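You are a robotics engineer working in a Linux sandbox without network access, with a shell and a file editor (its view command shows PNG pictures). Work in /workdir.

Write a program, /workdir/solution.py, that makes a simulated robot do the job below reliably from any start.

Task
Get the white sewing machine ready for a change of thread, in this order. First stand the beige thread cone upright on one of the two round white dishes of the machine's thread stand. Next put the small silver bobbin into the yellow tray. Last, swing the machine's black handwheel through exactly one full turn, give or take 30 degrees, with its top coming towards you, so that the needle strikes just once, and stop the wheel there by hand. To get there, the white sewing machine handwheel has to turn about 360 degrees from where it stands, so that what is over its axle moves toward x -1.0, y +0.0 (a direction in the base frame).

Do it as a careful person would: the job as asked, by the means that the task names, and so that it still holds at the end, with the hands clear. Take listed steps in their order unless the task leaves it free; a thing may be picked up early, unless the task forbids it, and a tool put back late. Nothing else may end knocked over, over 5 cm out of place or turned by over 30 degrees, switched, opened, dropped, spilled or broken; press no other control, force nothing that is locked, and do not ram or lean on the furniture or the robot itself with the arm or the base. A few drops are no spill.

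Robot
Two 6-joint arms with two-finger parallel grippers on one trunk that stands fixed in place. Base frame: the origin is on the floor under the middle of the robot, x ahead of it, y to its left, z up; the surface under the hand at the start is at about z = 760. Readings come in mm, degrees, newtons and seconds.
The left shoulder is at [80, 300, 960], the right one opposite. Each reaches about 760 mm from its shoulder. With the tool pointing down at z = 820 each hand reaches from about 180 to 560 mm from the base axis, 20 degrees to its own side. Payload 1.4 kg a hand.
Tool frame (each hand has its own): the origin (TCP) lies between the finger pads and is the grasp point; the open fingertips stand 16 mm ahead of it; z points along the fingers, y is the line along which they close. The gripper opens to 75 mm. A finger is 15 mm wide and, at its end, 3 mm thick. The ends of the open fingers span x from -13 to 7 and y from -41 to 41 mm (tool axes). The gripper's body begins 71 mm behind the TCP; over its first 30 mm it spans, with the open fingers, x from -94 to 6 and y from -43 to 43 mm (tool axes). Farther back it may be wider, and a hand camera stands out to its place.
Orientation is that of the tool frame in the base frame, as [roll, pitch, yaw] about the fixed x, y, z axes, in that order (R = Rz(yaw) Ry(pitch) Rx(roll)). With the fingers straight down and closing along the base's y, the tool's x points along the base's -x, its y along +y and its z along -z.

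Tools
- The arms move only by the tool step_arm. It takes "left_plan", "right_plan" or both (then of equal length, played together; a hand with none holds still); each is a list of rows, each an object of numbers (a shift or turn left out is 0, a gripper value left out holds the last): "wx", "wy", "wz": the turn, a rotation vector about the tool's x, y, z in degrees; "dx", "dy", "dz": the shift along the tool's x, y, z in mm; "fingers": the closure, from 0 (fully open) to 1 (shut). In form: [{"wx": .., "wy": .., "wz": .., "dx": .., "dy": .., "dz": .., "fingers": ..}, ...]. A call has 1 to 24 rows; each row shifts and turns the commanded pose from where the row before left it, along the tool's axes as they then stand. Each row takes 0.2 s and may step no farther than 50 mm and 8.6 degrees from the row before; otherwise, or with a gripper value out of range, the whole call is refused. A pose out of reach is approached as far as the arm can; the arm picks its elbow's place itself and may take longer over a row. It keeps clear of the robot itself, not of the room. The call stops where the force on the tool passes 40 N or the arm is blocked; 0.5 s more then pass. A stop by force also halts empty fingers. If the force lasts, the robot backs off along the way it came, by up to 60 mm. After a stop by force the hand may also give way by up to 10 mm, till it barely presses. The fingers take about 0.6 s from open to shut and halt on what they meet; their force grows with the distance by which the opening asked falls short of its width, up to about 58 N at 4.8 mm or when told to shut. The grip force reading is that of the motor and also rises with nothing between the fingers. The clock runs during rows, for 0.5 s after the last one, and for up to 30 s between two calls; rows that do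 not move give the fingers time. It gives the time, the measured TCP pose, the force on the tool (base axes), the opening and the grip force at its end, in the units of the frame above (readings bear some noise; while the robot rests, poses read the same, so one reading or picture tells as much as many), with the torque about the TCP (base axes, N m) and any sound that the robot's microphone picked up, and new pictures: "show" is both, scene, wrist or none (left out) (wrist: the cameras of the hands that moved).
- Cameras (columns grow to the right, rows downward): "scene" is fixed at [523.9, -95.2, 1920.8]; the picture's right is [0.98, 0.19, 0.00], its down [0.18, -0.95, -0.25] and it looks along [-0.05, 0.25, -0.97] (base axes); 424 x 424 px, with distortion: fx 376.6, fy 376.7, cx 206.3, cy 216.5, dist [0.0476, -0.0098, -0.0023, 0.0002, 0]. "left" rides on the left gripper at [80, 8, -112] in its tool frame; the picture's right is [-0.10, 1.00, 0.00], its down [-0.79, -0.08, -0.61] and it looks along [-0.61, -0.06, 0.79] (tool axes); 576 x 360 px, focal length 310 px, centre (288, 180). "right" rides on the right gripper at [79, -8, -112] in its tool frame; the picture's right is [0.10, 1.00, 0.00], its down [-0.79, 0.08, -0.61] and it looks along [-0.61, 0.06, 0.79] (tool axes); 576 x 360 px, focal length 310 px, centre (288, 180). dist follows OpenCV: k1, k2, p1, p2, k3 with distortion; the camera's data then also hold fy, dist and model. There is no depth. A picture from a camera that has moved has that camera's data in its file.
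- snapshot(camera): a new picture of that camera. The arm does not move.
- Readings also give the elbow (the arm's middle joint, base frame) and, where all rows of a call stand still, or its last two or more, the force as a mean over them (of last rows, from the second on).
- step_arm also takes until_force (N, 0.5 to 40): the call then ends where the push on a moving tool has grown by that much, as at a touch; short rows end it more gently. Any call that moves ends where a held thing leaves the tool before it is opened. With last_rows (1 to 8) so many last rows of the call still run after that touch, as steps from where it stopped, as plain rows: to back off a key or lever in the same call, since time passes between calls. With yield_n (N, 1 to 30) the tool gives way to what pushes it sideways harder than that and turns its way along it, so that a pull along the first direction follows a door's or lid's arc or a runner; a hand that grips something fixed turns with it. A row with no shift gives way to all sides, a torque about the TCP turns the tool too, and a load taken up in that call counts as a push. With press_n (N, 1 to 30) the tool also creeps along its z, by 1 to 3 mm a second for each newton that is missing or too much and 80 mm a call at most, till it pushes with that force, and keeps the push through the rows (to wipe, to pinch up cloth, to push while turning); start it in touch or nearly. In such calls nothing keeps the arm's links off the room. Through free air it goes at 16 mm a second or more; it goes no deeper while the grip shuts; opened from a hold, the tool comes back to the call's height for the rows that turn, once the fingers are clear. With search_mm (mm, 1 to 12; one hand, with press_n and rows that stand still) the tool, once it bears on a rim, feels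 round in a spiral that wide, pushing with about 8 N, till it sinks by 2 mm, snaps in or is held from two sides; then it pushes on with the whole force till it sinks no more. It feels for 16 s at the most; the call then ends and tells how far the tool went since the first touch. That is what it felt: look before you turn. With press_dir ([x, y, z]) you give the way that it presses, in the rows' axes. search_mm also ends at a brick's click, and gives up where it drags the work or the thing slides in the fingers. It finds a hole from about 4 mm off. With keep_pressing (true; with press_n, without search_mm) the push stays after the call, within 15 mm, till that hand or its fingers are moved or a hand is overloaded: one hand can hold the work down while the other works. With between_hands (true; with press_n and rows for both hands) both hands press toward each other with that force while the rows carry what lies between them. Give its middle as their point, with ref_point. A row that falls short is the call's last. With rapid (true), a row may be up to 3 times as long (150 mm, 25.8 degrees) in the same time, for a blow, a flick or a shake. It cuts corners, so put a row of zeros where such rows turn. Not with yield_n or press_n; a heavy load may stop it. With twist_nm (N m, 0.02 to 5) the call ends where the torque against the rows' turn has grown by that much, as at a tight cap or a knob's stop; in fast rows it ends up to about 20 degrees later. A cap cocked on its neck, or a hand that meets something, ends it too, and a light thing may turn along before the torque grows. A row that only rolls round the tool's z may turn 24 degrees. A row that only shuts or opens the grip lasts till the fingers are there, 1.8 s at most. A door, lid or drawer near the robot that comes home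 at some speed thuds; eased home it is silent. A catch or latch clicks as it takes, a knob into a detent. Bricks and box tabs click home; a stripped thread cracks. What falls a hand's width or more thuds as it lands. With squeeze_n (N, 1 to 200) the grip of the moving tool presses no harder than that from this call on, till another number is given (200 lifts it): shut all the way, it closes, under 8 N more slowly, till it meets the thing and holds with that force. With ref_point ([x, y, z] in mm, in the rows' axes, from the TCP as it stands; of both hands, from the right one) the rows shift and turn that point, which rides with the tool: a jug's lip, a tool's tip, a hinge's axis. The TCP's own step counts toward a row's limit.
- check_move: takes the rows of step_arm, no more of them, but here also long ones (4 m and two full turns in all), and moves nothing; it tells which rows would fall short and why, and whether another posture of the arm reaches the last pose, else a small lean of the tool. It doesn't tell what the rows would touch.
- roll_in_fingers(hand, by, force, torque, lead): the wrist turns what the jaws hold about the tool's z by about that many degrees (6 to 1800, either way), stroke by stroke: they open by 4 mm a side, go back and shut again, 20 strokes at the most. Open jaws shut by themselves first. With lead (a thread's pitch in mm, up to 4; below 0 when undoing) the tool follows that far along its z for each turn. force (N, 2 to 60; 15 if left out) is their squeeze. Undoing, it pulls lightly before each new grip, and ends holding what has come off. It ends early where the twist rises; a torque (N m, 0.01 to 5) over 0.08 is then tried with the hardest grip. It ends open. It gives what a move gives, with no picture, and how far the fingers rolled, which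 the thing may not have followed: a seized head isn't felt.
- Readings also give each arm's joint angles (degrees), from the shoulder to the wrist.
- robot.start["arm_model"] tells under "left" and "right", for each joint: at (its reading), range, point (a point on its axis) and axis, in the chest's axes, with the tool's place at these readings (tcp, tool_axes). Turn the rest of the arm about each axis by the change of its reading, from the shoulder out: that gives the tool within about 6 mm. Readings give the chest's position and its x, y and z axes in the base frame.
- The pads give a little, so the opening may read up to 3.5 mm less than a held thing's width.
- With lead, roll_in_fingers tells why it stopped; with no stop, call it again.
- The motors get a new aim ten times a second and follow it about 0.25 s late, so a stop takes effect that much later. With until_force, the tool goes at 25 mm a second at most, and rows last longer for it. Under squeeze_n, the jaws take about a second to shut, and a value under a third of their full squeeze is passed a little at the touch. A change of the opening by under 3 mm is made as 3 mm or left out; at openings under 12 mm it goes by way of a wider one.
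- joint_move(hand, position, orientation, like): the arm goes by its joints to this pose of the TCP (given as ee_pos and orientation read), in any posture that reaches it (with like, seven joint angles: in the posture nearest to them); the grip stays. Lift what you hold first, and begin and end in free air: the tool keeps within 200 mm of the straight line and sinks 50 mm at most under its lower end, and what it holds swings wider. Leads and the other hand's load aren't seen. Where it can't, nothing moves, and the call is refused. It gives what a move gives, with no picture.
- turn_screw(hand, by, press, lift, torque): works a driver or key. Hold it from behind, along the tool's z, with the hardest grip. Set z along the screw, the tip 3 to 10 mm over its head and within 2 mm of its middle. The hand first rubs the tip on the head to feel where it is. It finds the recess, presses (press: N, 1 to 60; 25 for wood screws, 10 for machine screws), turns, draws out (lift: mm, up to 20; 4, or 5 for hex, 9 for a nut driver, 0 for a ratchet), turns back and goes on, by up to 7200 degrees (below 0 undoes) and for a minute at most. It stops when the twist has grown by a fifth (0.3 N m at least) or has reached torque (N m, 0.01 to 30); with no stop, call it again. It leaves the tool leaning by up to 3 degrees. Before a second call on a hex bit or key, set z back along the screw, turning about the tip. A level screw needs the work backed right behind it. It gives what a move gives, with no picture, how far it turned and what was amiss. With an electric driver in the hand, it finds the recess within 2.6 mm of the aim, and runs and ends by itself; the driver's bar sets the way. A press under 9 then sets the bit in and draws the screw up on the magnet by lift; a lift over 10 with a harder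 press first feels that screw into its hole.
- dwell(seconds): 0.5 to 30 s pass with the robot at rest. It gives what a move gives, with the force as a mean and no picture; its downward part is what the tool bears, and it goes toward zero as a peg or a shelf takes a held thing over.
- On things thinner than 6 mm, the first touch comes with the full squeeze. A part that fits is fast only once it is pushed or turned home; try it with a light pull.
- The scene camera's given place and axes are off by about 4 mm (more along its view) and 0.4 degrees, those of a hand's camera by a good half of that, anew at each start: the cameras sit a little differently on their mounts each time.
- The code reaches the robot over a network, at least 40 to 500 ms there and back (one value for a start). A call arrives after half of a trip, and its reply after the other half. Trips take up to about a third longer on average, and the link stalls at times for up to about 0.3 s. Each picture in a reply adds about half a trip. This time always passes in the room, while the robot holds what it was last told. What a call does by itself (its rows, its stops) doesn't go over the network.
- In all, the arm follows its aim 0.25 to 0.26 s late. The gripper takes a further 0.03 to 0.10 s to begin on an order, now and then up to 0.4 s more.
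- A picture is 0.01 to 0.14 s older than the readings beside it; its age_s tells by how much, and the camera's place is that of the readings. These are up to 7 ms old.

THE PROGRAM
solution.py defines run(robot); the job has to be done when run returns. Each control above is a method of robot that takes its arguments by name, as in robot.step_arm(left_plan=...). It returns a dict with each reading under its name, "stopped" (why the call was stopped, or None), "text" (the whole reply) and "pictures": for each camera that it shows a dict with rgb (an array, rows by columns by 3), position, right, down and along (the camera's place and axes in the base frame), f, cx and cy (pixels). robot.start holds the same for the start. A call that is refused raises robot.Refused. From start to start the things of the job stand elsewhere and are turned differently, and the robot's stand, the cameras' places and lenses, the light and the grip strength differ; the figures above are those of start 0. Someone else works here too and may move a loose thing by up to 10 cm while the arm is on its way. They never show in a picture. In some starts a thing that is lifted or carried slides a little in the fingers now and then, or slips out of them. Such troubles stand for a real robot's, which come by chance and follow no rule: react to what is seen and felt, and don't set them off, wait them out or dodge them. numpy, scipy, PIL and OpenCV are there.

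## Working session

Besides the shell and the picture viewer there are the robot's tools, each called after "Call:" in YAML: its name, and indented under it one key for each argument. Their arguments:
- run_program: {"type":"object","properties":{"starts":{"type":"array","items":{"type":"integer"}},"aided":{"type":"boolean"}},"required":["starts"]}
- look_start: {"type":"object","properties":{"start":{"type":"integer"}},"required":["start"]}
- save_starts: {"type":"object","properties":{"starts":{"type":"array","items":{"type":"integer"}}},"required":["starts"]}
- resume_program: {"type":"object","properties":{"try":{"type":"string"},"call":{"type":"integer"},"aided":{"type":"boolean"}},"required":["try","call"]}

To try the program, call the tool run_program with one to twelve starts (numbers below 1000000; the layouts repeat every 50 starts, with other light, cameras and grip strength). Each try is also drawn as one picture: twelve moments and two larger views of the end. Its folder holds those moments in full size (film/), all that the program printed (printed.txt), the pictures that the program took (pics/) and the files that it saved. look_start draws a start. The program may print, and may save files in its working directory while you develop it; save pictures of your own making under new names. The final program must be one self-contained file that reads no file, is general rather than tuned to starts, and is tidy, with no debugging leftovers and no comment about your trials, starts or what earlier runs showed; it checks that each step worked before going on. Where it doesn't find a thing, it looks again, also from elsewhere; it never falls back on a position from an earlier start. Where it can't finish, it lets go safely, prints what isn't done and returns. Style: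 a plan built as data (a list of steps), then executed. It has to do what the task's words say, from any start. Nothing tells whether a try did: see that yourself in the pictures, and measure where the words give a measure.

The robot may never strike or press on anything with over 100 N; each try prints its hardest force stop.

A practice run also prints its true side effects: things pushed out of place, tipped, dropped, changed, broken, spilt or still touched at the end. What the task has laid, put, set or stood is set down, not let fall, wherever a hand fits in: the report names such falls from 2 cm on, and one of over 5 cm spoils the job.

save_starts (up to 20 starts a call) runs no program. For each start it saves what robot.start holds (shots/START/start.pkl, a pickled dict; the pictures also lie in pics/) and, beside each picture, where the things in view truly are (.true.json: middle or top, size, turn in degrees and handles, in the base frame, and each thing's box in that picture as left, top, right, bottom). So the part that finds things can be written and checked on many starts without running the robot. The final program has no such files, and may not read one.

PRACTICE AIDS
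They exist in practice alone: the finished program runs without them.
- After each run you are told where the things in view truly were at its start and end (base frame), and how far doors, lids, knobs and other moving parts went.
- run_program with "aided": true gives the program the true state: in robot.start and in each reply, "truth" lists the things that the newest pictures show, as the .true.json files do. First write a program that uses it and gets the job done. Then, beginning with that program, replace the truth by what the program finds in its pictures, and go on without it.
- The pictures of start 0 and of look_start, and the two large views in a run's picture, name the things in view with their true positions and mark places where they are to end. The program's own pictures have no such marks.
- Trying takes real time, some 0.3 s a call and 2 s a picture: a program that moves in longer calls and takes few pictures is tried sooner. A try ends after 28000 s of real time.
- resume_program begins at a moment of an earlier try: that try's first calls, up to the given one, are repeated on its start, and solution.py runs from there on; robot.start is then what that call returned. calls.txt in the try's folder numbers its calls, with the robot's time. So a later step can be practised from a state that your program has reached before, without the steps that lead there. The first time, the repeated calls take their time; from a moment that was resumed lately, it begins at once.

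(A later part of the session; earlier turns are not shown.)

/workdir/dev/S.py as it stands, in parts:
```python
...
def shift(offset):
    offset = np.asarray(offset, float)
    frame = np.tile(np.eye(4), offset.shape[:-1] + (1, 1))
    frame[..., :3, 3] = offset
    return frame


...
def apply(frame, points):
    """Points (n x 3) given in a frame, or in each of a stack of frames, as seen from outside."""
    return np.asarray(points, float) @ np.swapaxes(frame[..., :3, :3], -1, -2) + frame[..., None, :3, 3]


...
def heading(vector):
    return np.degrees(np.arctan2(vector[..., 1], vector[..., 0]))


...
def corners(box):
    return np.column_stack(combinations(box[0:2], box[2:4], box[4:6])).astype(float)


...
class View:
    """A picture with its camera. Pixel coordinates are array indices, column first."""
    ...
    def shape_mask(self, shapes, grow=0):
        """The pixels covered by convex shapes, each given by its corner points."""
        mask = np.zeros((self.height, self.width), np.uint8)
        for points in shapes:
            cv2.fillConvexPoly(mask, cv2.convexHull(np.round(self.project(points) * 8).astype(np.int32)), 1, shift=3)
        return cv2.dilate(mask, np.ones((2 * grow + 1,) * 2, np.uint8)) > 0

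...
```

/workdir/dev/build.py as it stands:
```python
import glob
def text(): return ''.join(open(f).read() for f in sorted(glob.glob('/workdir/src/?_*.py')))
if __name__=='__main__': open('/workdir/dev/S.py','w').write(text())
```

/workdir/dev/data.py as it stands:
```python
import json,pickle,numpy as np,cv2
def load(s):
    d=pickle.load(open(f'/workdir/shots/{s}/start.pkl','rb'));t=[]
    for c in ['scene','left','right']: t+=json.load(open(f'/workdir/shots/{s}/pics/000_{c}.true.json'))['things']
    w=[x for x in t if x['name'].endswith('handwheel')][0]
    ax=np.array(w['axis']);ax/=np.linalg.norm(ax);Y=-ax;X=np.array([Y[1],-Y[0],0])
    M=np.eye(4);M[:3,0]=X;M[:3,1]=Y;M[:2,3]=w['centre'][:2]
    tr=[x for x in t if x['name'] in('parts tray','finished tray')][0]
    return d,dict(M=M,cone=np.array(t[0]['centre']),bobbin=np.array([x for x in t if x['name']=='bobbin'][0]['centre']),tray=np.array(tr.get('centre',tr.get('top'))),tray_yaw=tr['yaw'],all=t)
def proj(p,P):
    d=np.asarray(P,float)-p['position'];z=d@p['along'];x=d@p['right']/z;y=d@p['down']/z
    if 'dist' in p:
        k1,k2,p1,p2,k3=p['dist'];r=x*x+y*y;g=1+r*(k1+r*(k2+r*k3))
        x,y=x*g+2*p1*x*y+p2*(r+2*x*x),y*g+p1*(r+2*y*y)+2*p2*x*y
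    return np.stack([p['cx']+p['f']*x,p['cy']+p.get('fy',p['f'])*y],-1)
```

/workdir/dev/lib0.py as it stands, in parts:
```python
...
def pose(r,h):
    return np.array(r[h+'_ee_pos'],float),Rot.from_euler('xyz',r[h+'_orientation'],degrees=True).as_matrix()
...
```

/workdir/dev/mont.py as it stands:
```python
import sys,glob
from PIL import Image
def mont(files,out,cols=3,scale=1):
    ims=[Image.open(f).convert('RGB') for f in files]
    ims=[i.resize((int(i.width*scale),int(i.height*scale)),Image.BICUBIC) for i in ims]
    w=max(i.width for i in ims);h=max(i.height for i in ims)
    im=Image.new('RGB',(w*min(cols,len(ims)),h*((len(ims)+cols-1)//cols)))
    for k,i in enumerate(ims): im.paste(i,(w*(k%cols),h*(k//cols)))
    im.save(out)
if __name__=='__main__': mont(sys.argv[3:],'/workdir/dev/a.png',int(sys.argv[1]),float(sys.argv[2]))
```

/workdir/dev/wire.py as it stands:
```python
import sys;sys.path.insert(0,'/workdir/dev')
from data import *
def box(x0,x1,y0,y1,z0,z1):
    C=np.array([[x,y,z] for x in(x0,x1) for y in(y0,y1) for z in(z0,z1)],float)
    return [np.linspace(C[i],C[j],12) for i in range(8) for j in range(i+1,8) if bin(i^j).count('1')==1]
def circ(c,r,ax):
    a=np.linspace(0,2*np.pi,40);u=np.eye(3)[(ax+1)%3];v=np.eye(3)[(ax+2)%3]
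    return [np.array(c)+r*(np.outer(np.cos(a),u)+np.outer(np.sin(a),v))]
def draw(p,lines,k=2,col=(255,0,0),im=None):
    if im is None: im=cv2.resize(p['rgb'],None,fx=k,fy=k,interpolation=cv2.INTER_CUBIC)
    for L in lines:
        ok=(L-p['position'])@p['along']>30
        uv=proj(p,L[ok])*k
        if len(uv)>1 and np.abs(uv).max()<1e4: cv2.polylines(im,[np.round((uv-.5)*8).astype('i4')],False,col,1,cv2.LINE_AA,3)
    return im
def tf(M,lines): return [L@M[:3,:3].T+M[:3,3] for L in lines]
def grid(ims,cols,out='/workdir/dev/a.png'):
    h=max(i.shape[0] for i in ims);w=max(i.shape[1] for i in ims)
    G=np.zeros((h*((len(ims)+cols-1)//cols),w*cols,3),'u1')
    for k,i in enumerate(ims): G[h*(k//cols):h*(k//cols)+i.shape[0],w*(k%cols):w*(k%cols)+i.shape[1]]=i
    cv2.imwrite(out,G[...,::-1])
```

```bash
cd /workdir && python dev/mont.py 2 1.5 start0/pics/000_scene.png start0/pics/000_right.png start0/pics/000_left.png && cat shots/0/pics/000_scene.true.json | head -c 3500; ls runs runs/011*; ls runs/011*/pics
```

```text
{"time_s": 0.0, "things": [{"name": "thread cone", "centre": [620.0, 99.0, 853.0], "size": [76.0, 72.0, 147.0], "yaw": -20.0, "tilt": 0, "foot_top_z": [780.0, 927.0], "box": [237, 240, 264, 268]}, {"name": "white sewing machine thread stand", "top": [765.0, 180.0, 966.0], "size": [280.0, 110.0], "yaw": -90.0}, {"name": "bobbin", "centre": [325.0, 120.0, 785.0], "size": [26.0, 26.0, 11.0], "yaw": 125.0, "tilt": 0, "foot_top_z": [780.0, 791.0], "box": [152, 227, 160, 236]}, {"name": "finished tray", "top": [356.0, 254.0, 783.0], "size": [140.0, 80.0], "yaw": 63.0}, {"name": "white sewing machine handwheel", "centre": [535.0, 351.0, 1005.0], "handles": [[535.0, 348.0, 1005.0]], "moves": "turns", "axis": [0.0, -1.0, 0.0], "pivot": [535.0, 368.0, 1005.0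], "now": -0.0, "shut_open": [0.0, 360.0], "box": [223, 129, 263, 157]}, {"name": "parts tray", "centre": [356.0, 254.0, 789.0], "size": [150.0, 90.0, 18.0], "yaw": 63.0, "tilt": 0, "foot_top_z": [780.0, 798.0], "box": [149, 166, 200, 218]}, {"name": "notepad", "centre": [420.0, -340.0, 764.0], "size": [210.0, 297.0, 8.0], "yaw": 100.0, "tilt": 0, "foot_top_z": [760.0, 768.0], "box": [101, 357, 209, 436]}, {"name": "white sewing machine stitch dial", "centre": [465.0, 435.0, 930.0], "handles": [[457.0, 435.0, 930.0]], "moves": "turns", "axis": [1.0, 0.0, 0.0], "pivot": [475.0, 435.0, 930.0], "now": 90.0, "shut_open": [0.0, 180.0], "box": [215, 118, 223, 131]}, {"name": "white sewing machine reverse lever", "centre": [457.0, 448.0, 855.0], "handles": [[454.0, 465.0, 855.0]], "moves": "turns", "axis": [-1.0, 0.0, 0.0], "pivot": [465.0, 400.0, 855.0], "now": 0.0, "shut_open": [0.0, 30.0], "box": [215, 118, 220, 134]}, {"name": "oil can", "centre": [500.0, -200.0, 853.0], "size": [186.0, 78.0, 186.0], "yaw": 130.0, "tilt": 0, "foot_top_z": [760.0, 946.0], "handles": [[442.0, -130.0, 820.0]], "box": [173, 321, 210, 395]}, {"name": "thread cone", "centre": [380.0, -70.0, 845.0], "size": [87.0, 83.0, 169.0], "yaw": 177.0, "tilt": 0, "foot_top_z": [760.0, 929.0], "box": [147, 283, 177, 313]}, {"name": "seam tape roll", "centre": [550.0, -80.0, 766.0], "size": [100.0, 100.0, 13.0], "yaw": 90.0, "tilt": 0, "foot_top_z": [760.0, 773.0], "box": [201, 295, 234, 329]}, {"name": "thread cone", "centre": [680.0, -220.0, 833.0], "size": [76.0, 72.0, 147.0], "yaw": -179.0, "tilt": 0, "foot_top_z": [760.0, 907.0], "box": [241, 357, 268, 386]}, {"name": "tape measure", "centre": [700.0, -390.0, 793.0], "size": [72.0, 32.0, 67.0], "yaw": 120.0, "tilt": 1, "foot_top_z": [760.0, 827.0], "box":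 [243, 423, 260, 436]}, {"name": "thread cone", "centre": [700.0, -100.0, 833.0], "size": [76.0, 72.0, 147.0], "yaw": 27.0, "tilt": 0, "foot_top_z": [760.0, 907.0], "box": [253, 315, 284, 342]}, {"name": "cardboard core", "centre": [560.0, -580.0, 660.0], "size": [48.0, 48.0, 240.0], "yaw": 90.0, "tilt": 0, "foot_top_z": [540.0, 780.0]}]}runs:
004_start49
005_start10
006_start10
007_start10
008_start10
009_start10
010_start10
011_start10

runs/011_start10:
calls.txt
film
film.png
log.pkl
pics
printed.txt
solution.py
000_left.json
000_left.png
000_right.json
000_right.png
000_scene.json
000_scene.png
003_right.json
003_right.png
008_right.json
008_right.png
010_right.json
010_right.png
011_right.json
011_right.png
012_right.json
012_right.png
014_right.json
014_right.png
015_right.json
015_right.png
016_right.json
016_right.png
018_right.json
018_right.png
019_right.json
019_right.png
020_right.json
020_right.png
022_right.json
022_right.png
023_right.json
023_right.png
024_right.json
024_right.png
026_right.json
026_right.png
027_right.json
027_right.png
```

View /workdir/dev/a.png

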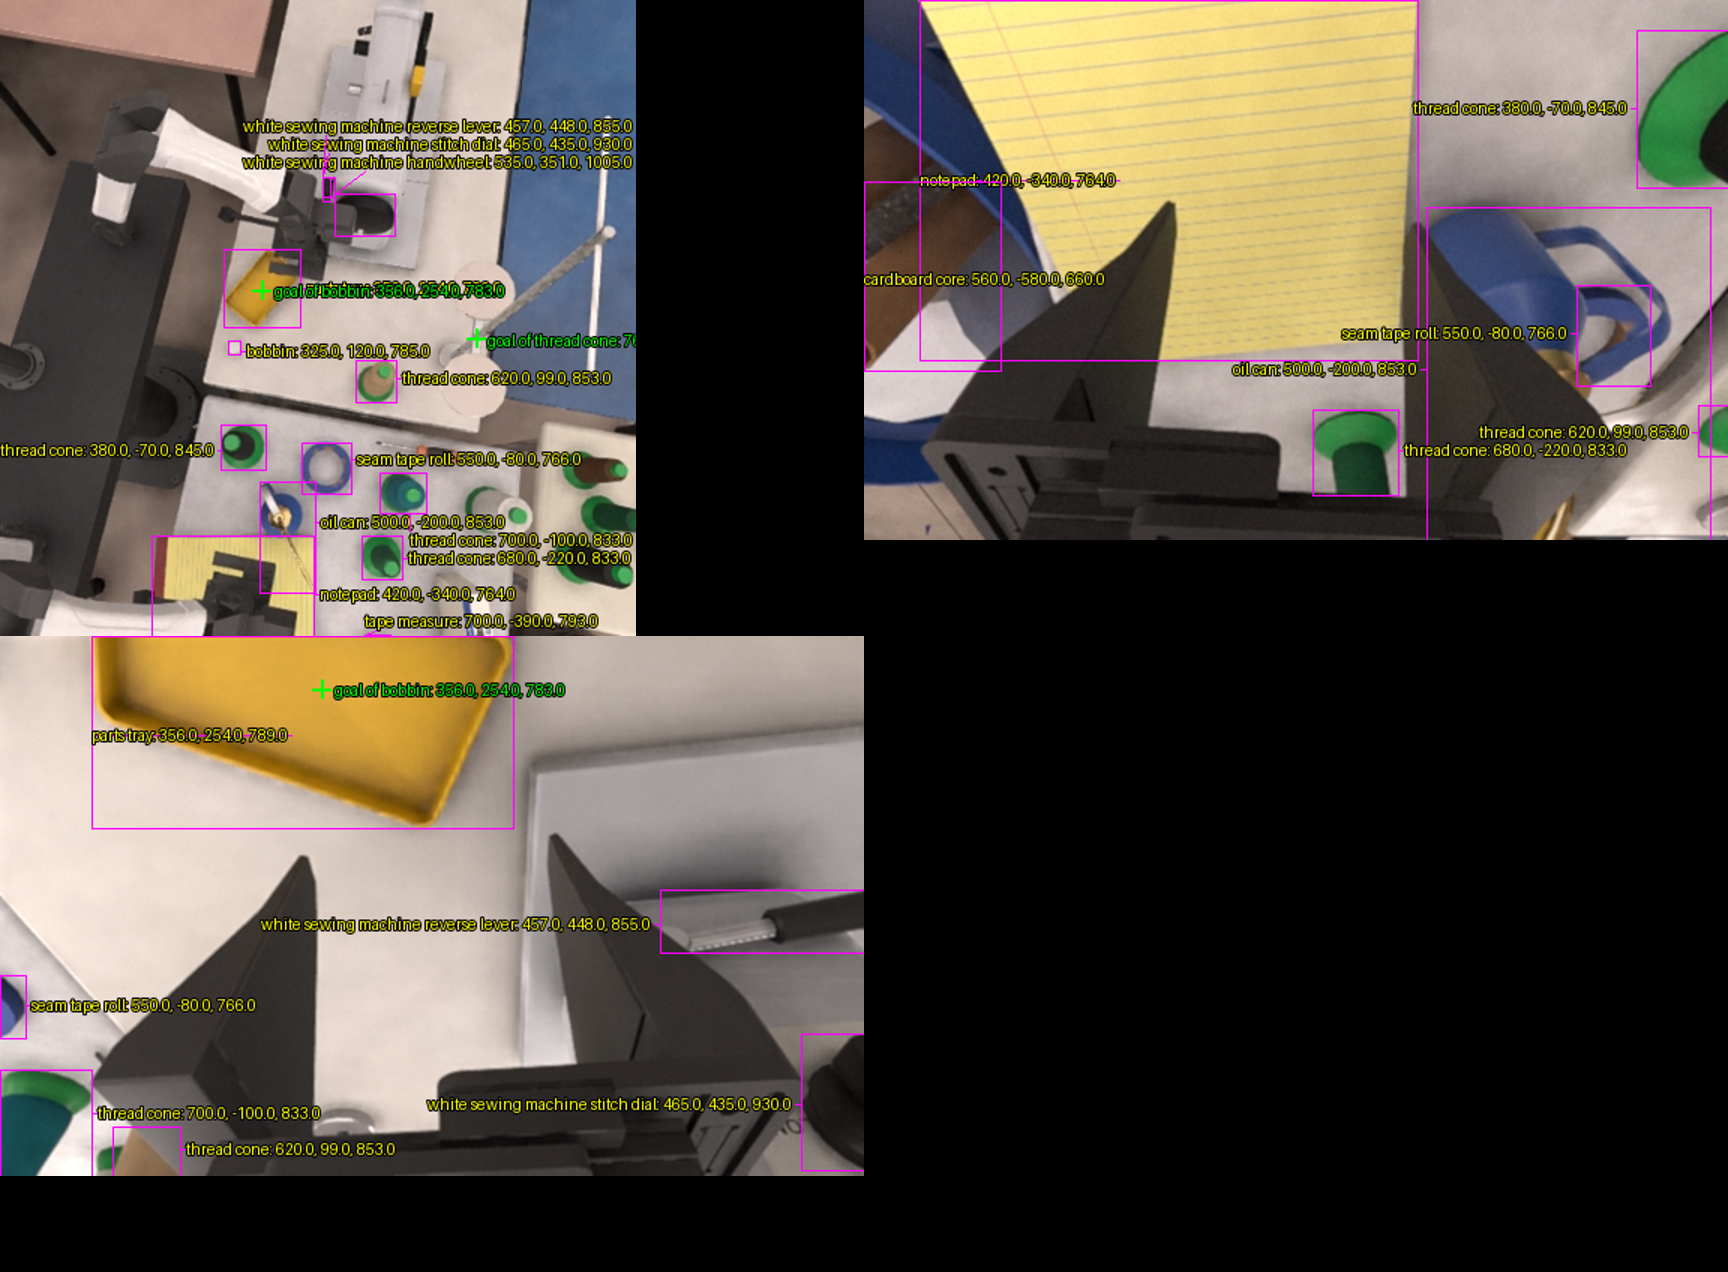

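```bash
cd /workdir && python dev/build.py && cat > dev/t_tab.py <<'E'
import sys;sys.path.insert(0,'/workdir/dev')
from data import *
import S
for s in range(50):
    d,t=load(s);Mi=np.linalg.inv(t['M']);f=lambda p:np.round(S.apply(Mi,[p])[0,:2]).astype(int)
    print(s,'base',f([0,0,0]),round(-S.heading(t['M'][:3,0])),'cone',f(t['cone']),'bob',f(t['bobbin']),'tray',f(t['tray']),round(t['tray_yaw']-S.heading(t['M'][:3,0]))%180,'cam',np.round(S.apply(Mi,[d['pictures']['scene']['position']])[0]).astype(int))
E
python dev/t_tab.py; cat dev/t_things.py dev/t_cache.py; cat runs/011_start10/calls.txt | head -8; python -c "
import pickle;L=pickle.load(open('/workdir/runs/011_start10/log.pkl','rb'));print(L[3].keys());print(L[3]['text']);print([k for k in L[2]['pictures']['right']])"
```

```text
0 base [-535 -351] 0 cone [  85 -252] bob [-210 -231] tray [-179  -97] 63 cam [ -11 -446 1921]
1 base [-485 -101] 0 cone [  -1 -226] bob [-149  -96] tray [-208  136] 67 cam [-209 -136 1936]
2 base [-485 -101] 0 cone [ -55 -161] bob [-150 -200] tray [-195  -28] 104 cam [-179  -76 1936]
3 base [-535 -251] 0 cone [  24 -234] bob [-162  -87] tray [-210   16] 90 cam [  -5 -520 1889]
4 base [-535  -51] 0 cone [  52 -215] bob [-121  -98] tray [-206  100] 102 cam [-472   44 2237]
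5 base [-485 -101] 0 cone [  89 -167] bob [-60 -92] tray [-220   91] 89 cam [-121   51 1940]
6 base [-535   49] 0 cone [-37 -57] bob [-182 -201] tray [-200  141] 100 cam [-236 -133 1965]
7 base [-485 -101] 0 cone [  74 -228] bob [-164 -172] tray [-208   45] 91 cam [-194 -268 1917]
8 base [-535 -450] 45 cone [-25 -61] bob [ -79 -140] tray [-209  114] 73 cam [-406  -32 1875]
9 base [-535  -51] 0 cone [ 60 -43] bob [-202 -154] tray [-204   46] 111 cam [-254  -22 1935]
10 base [-535  -51] 0 cone [  80 -166] bob [-124  -85] tray [-205    4] 92 cam [-302  -97 1924]
11 base [-535  -51] 0 cone [  27 -247] bob [-104 -134] tray [-206   17] 103 cam [-464 -190 2235]
12 base [-485 -101] 0 cone [-30 -94] bob [-186 -161] tray [-204  125] 114 cam [-220 -195 1924]
13 base [-485  -51] 0 cone [ 108 -188] bob [-170 -232] tray [-185   85] 97 cam [ -98  211 1940]
14 base [-485 -101] 0 cone [  -8 -188] bob [-126 -160] tray [-227   11] 90 cam [-354 -109 1915]
15 base [-485   99] 0 cone [ -48 -118] bob [-144 -113] tray [-204   34] 65 cam [-425  -37 1960]
16 base [-535 -351] 0 cone [   7 -154] bob [-245 -216] tray [-205  116] 109 cam [  64    7 1978]
17 base [-535  -51] 0 cone [ 83 -42] bob [-178 -208] tray [-182   21] 88 cam [-447 -241 2220]
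18 base [-485 -101] 0 cone [  63 -244] bob [-217 -203] tray [-195   29] 90 cam [-295 -241 1908]
19 base [-535  -51] 0 cone [  -4 -166] bob [-161 -153] tray [-195   29] 90 cam [ -81  230 1900]
20 base [-485 -101] 0 cone [ 114 -199] bob [-221  -93] tray [-202   74] 65 cam [ 544 -539 1482]
21 base [-485 -101] 0 cone [  6 -38] bob [-144 -126] tray [-206   -9] 78 cam [-321  146 1891]
22 base [-535 -351] 0 cone [  27 -195] bob [-158 -215] tray [-205  106] 97 cam [ 606 -761 1504]
23 base [-485 -101] 0 cone [  78 -268] bob [-143 -168] tray [-196  -52] 105 cam [ 144  214 1867]
24 base [-535 -351] 0 cone [ 58 -65] bob [-168 -193] tray [-186   13] 104 cam [ -17 -575 1931]
25 base [-535 -251] 0 cone [ 109 -194] bob [-112 -171] tray [-207   30] 72 cam [-159 -523 1897]
26 base [-485 -101] 0 cone [ -12 -135] bob [-247 -132] tray [-208   36] 111 cam [-344 -212 1918]
27 base [-535   49] 0 cone [  67 -164] bob [ -88 -121] tray [-195   29] 90 cam [  78   15 1975]
28 base [-535  -51] 0 cone [  90 -275] bob [-104 -187] tray [-193  147] 92 cam [-229 -180 1920]
29 base [-485 -101] 0 cone [ 82 -46] bob [ -84 -166] tray [-193   19] 98 cam [ -99   40 1934]
30 base [-485 -101] 0 cone [  42 -235] bob [-154 -201] tray [-208  -39] 112 cam [-421   25 1878]
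31 base [-535 -450] 45 cone [  42 -228] bob [-129 -206] tray [-204   40] 94 cam [   1 -450 1875]
32 base [-485 -101] 0 cone [  92 -105] bob [-147  -91] tray [-201   60] 97 cam [-154  -71 1940]
33 base [-535  -51] 0 cone [ 26 -82] bob [-136 -206] tray [-197  -32] 160 cam [-445  -50 1871]
34 base [-485 -101] 0 cone [ 69 -39] bob [-108 -137] tray [-215  109] 105 cam [-359 -204 1897]
35 base [-535  -51] 0 cone [ -12 -135] bob [-223  -50] tray [-220  145] 83 cam [-206   33 1950]
36 base [-485 -101] 0 cone [  54 -116] bob [-142 -162] tray [-203  -22] 72 cam [-327 -208 1900]
37 base [-535  -51] 0 cone [ 105 -176] bob [-239 -117] tray [-210   56] 105 cam [-195    2 1961]
38 base [-535 -450] 45 cone [  88 -148] bob [ -59 -151] tray [-173  -79] 89 cam [-287 -354 1910]
39 base [-485 -101] 0 cone [  28 -249] bob [-243 -177] tray [-209   73] 84 cam [ 187 -818 1476]
40 base [-535   49] 0 cone [ -43 -145] bob [-169 -196] tray [-199   54] 96 cam [-261  343 1915]
41 base [-535 -251] 0 cone [ 17 -77] bob [-209 -244] tray [-158  -65] 12 cam [-211 -554 1844]
42 base [-535 -251] 0 cone [ 33 -64] bob [-155  -85] tray [-208  163] 79 cam [-298  122 1932]
43 base [-535  -51] 0 cone [ -10 -174] bob [-142 -164] tray [-217   45] 101 cam [-247  276 1882]
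44 base [-485 -101] 0 cone [  29 -120] bob [-222  -95] tray [-209   29] 86 cam [ -17 -164 1943]
45 base [-535 -450] 45 cone [102 -68] bob [-156 -132] tray [-197  135] 109 cam [ -64 -312 1909]
46 base [-485 -101] 0 cone [  63 -139] bob [-147  -81] tray [-219   38] 80 cam [  -9  172 1917]
47 base [-535  -51] 0 cone [   7 -252] bob [-106  -59] tray [-219   26] 85 cam [-131   50 1951]
48 base [-485 -101] 0 cone [  53 -170] bob [-157 -199] tray [-147  -75] 12 cam [  33  135 1897]
49 base [-535 -551] 90 cone [ 10 -44] bob [-141 -138] tray [-185    2] 91 cam [-507  116 2021]
import sys,time;sys.path[:0]=['/workdir/dev']
from wire import *
from S import *
np.set_printoptions(precision=1,suppress=True,linewidth=170)
C=pickle.load(open('/workdir/dev/cache.pkl','rb'));E=[]
for s in range(50):
    d,t=load(s);v=View(d['pictures']['scene']);M,v.pose,v.covered=C[s];T=t['M']@inverse(M)
    t0=time.time();c=find_cone(v,M);t1=time.time();tr=find_tray(v,M);t2=time.time()
    v.covered=v.covered|v.shape_mask(machine_shapes(M))
    spots=apply(M,np.column_stack(combinations(np.arange(TABLE[0]+8,TABLE[1]-8,3.),np.arange(TABLE[2]+8,400,3.),[780.])))
    b=find_bobbins(v,spots)
    R=t['M'][:3,:3]
    f=lambda p,q:((apply(T,[p])[0]-q)@R)[:2]
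    ec=f(c[:3,3],t['cone']) if c is not None else [np.nan]*2;et=f(tr[:3,3],t['tray']) if tr is not None else [np.nan]*2;eb=f(b[0][1],t['bobbin'])
    ey=wrap(2*(heading(tr[:,0])-t['tray_yaw']))/2 if tr is not None else np.nan
    E.append([*ec,*et,ey,*eb,b[0][0],b[1][0]])
    if not np.abs(E[-1][:7]).max()<4 or b[0][0]<b[1][0]+.15 or c[2,2]<.9: print(s,np.array(E[-1][:7]),[round(x[0],2) for x in b],c is not None and round(c[2,2],1),np.array([t1-t0,t2-t1,time.time()-t2]))
np.set_printoptions(precision=2);print(np.nanpercentile(E,[5,50,95],axis=0))
import sys,time;sys.path[:0]=['/workdir/dev']
from wire import *
from S import *
import lib0
C={}
for s in range(50):
    d,t=load(s);v=View(d['pictures']['scene'])
    for h in HANDS: v.covered|=v.ball_mask(*arm_balls(h,lib0.qof(d,h),75))
    M,cam=find_machine(v)[:2];C[s]=(M,cam,v.covered)
pickle.dump(C,open('/workdir/dev/cache.pkl','wb'))
1 1.4 s step_arm
2 3.2 s step_arm
3 5.4 s step_arm
4 6.9 s step_arm
5 7.7 s step_arm
6 8.6 s step_arm
7 11.8 s step_arm
8 13.7 s step_arm
dict_keys(['stopped', 'text', 'time', 'left_ee_pos', 'left_orientation', 'left_ft_force', 'left_mean force', 'left_ft_torque', 'left_opening', 'left_grasp_force', 'left_joint angles', 'left_elbow', 'right_ee_pos', 'right_orientation', 'right_ft_force', 'right_mean force', 'right_ft_torque', 'right_opening', 'right_grasp_force', 'right_joint angles', 'right_elbow', "right joints allow a turn about the tool's z of", 'chest position', 'chest axes', 'truth', 'pictures'])
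time: 6.9
left_ee_pos: [306.9, 298.4, 884.3]
left_orientation: [179.9, 0.4, 179.4]
left_ft_force: [0.9, 0.7, 0.2]
left_mean force: [0.18, -0.12, 0.34]
left_ft_torque: [0.01, 0.0, 0.02]
left_opening: 75.0
left_grasp_force: 0.1
left_joint angles: [0.5, 7.9, 0.0, 118.4, 53.3, 90.1, -0.1]
left_elbow: [116.2, 298.9, 1221.8]
right_ee_pos: [527.7, -38.0, 1055.3]
right_orientation: [-179.0, 70.0, -114.2]
right_ft_force: [0.3, 0.4, 1.2]
right_mean force: [1.23, 0.7, 1.53]
right_ft_torque: [-0.02, 0.01, 0.02]
right_opening: 0.0
right_grasp_force: 40.8
right_joint angles: [18.3, 20.4, 0.0, 87.7, 9.8, 47.1, -20.2]
right_elbow: [166.0, -265.0, 1207.2]
right joints allow a turn about the tool's z of: [140.0, -100.0]
chest position: [0.0, -0.1, 960.0]
chest axes: [[1.0, 0.0, 0.0], [0.0, 1.0, 0.0], [0.0, 0.0, 1.0]]
['position', 'right', 'down', 'along', 'f', 'cx', 'cy', 'age_s', 'rgb']
```

```bash
cd /workdir && python dev/mont.py 3 1 runs/011_start10/pics/003_right.png runs/011_start10/pics/008_right.png runs/011_start10/pics/010_right.png runs/011_start10/pics/012_right.png runs/011_start10/pics/015_right.png runs/011_start10/pics/018_right.png runs/011_start10/pics/020_right.png runs/011_start10/pics/023_right.png runs/011_start10/pics/027_right.png; cp dev/a.png dev/b.png; cat runs/011_start10/printed.txt
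```

```text
t=1.4 right cmd [ 540. -300. 1000.] err [-2.2  0.5 -3.4] rot [0.1 0.7 0. ] F [-6.6, 0.3, -3.5] op 75.0 q [0.0, 35.7, 0.0, 54.4, 65.6, 89.9, 0.1] 
t=3.2 right cmd [ 480. -130. 1100.] err [ 0.4 -0.5  0.9] rot [-0.2  0.9  0.4] F [0.9, 0.7, 0.4] op 75.0 q [22.3, 13.3, 0.0, 70.2, 52.3, 91.3, 1.4] 
t=5.4 right cmd [ 528.6  -38.6 1048.5] err [-0.7  0.9  7.9] rot [-0.1 -0.4 -0.1] F [3.9, 1.6, 4.1] op 75.0 q [18.3, 20.4, 0.0, 87.6, 9.7, 47.1, -20.2] 
t=6.9 right cmd [ 528.6  -38.6 1048.5] err [-0.9  0.6  6.8] rot [-0.1 -0.3 -0.1] F [0.3, 0.4, 1.2] op 0.0 q [18.3, 20.4, 0.0, 87.7, 9.8, 47.1, -20.2] 
t=7.7 right cmd [ 528.6    1.4 1048.5] err [-3.6 -1.1 -2. ] rot [-0.5  0.6 -0.1] F [-2.8, -2.0, 0.0] op 0.0 q [23.1, 23.3, 0.0, 85.5, 8.2, 51.2, -17.4] 
t=8.6 right cmd [ 528.6   21.4 1048.5] err [-3.3 -1.7  2.3] rot [ 0.1 -0.   0.1] F [-0.5, -1.1, -0.4] op 0.0 q [25.3, 24.7, 0.0, 83.5, 7.1, 52.9, -15.8] 
0 now [-0.4] tip r 41.5 ang 9 y 5.6 [-2.6, -13.5, 1.3] 11.8 None []
30 now [12.5] tip r 42.0 ang 24 y 5.6 [8.5, -9.0, 5.2] 13.7 None []
60 now [31.6] tip r 43.0 ang 46 y 5.4 [8.7, -11.4, 5.2] 15.6 None []
90 now [57.8] tip r 44.7 ang 75 y 4.9 [-0.1, -13.9, 4.7] 17.5 None []
120 now [101.2] tip r 49.4 ang 117 y 4.6 [-1.0, -13.5, 2.5] 19.4 None []
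150 now [132.5] tip r 51.5 ang 146 y 4.6 [-10.9, -16.2, -0.7] 21.3 None []
180 now [159.2] tip r 52.0 ang 171 y 4.8 [-8.2, -14.1, -1.8] 23.2 None []
210 now [181.9] tip r 51.1 ang 191 y 5.0 [-7.2, -14.3, -3.9] 25.1 None []
240 now [200.0] tip r 49.2 ang 208 y 5.5 [-11.2, -15.6, -4.6] 27.1 None []
270 now [243.5] tip r 41.8 ang 250 y 5.1 [-0.9, -10.6, -5.7] 29.0 None []
300 now [280.1] tip r 38.9 ang 289 y 5.2 [4.1, -10.3, -4.6] 30.9 None []
330 now [311.4] tip r 36.8 ang 323 y 5.3 [9.0, -9.2, 1.0] 32.8 None []
360 now [341.4] tip r 36.7 ang 358 y 5.1 [7.3, -10.5, 2.2] 34.7 None []
360 now [341.4] tip r 33.0 ang 355 y -0.5 [2.9, 0.8, 1.8] 38.2 None []
360 now [341.4] tip r 33.7 ang 357 y -17.1 [3.9, 1.9, -0.5] 39.1 None []
```

View /workdir/dev/b.png

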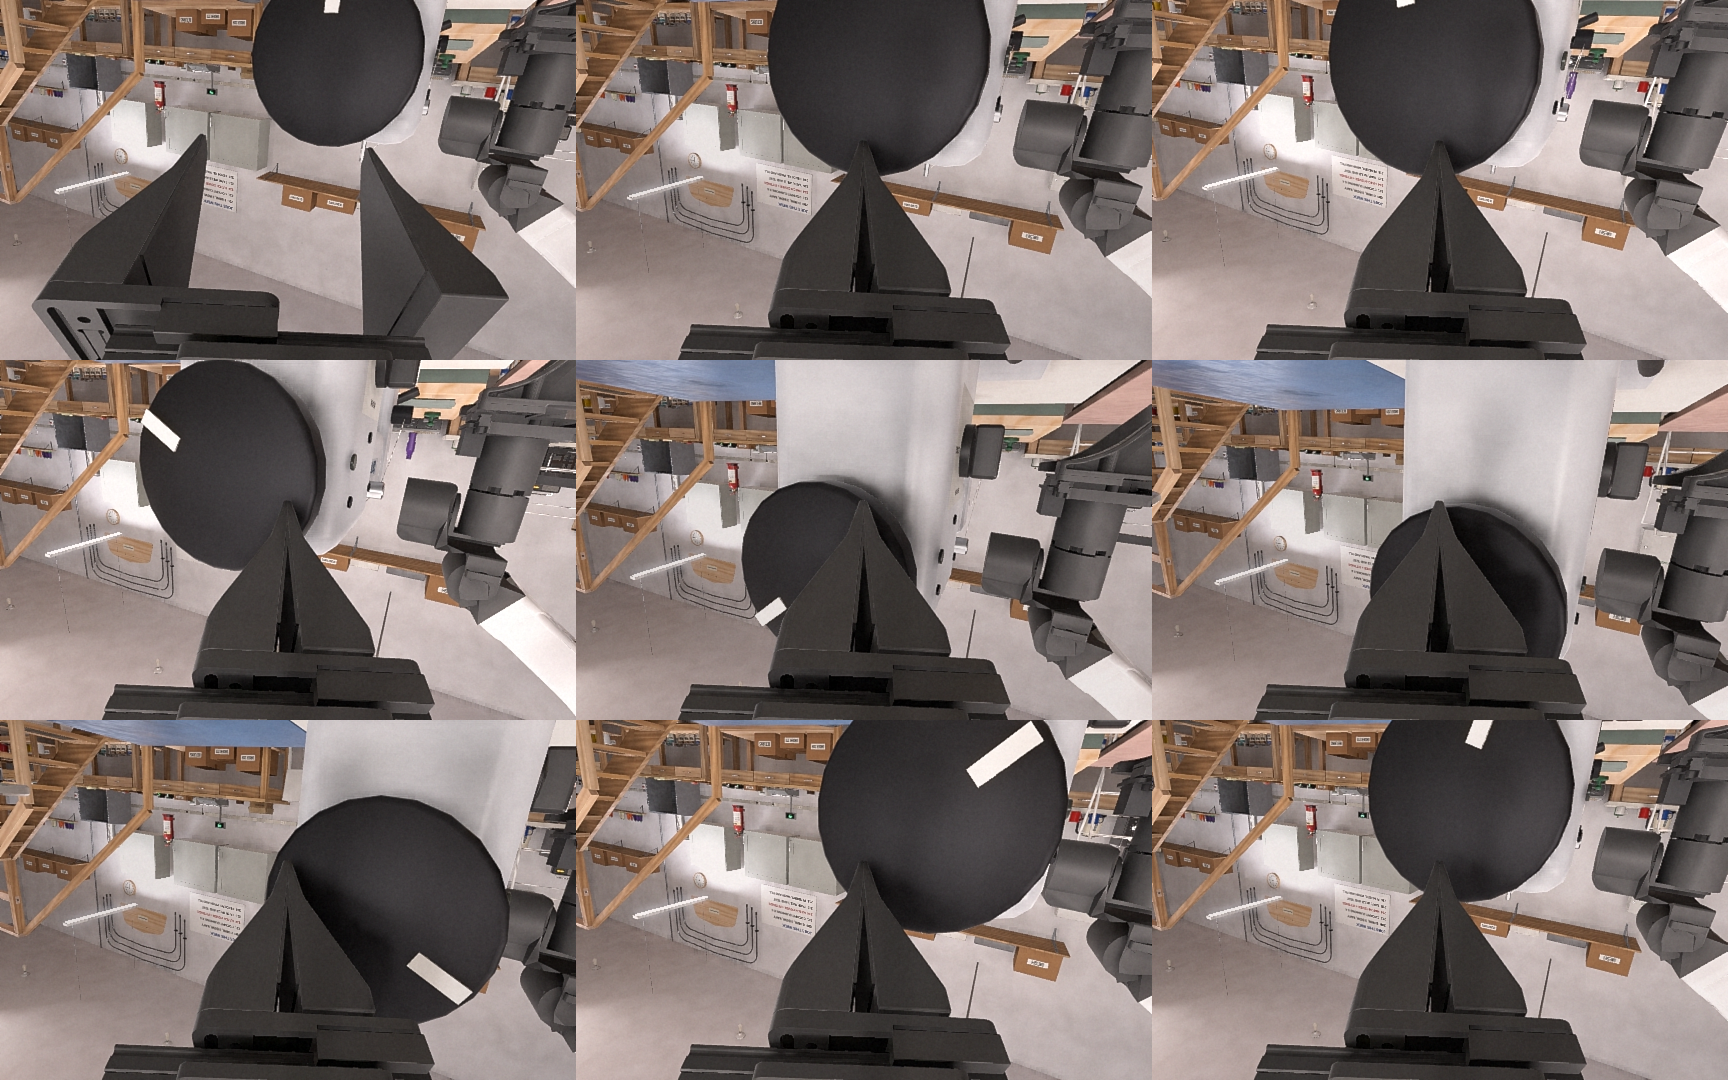

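```bash
cd /workdir && cat > dev/t_fing.py <<'E'
import sys;sys.path[:0]=['/workdir/dev']
from wire import *
from S import *
import lib0,glob
for f in sorted(glob.glob('/workdir/runs/*/log.pkl')):
    seen=set()
    for r in pickle.load(open(f,'rb')):
        for l in r['text'].split('\n'):
            if not l.startswith(('time','left_','right_','chest','right joints','left joints')) and l[:30] not in seen: seen.add(l[:30]);print(f[14:17],r['stopped'],'|',l[:250])
def shapes(op):
    out=[]
    for s in(-1,1):
        p=s*op/2
        out.append(np.array([(2,p,16),(-6,p,16),(2,p+3*s,16),(-6,p+3*s,16),(6,p,-50),(-60,p,-55),(6,p+s*22,-55),(-30,p+s*32,-62),(6,p+s*22,-66),(6,p,-66)],float))
    out.append(corners((-94,8,-52,52,-101,-64)))
    return out
ims=[]
L=pickle.load(open('/workdir/runs/011_start10/log.pkl','rb'))
for r,h in [(L[2],'right'),(L[12],'right'),(load(0)[0],'left'),(load(7)[0],'right')]:
    v=View(r['pictures'][h]);p,R=lib0.pose(r,h);T=shift(p);T[:3,:3]=R
    m=v.shape_mask([apply(T,x) for x in shapes(r[h+'_opening'])])
    im=np.ascontiguousarray(r['pictures'][h]['rgb']).copy();im=(255*(im/255.)**.6).astype('u1');c,_=cv2.findContours(m.astype('u1'),cv2.RETR_LIST,cv2.CHAIN_APPROX_NONE);cv2.drawContours(im,c,-1,(255,0,0),1)
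    ims.append(im)
grid(ims,2)
E
python dev/t_fing.py
```

```text
005 None | right hand out of reach, approached as far as the arm can: row 2 (row 2: joint 4 at its end (1 is at the shoulder); short by 24.0 mm and 0.0 degrees)
009 stopped in row 9 (right hand): the arm was blocked (hand on something outside); the commanded pose is now the measured one | stops so far: 1
009 stopped in row 9 (right hand): the arm was blocked (hand on something outside); the commanded pose is now the measured one | stopped in row 9 (right hand): the arm was blocked (hand on something outside); the commanded pose is now the measured one
```

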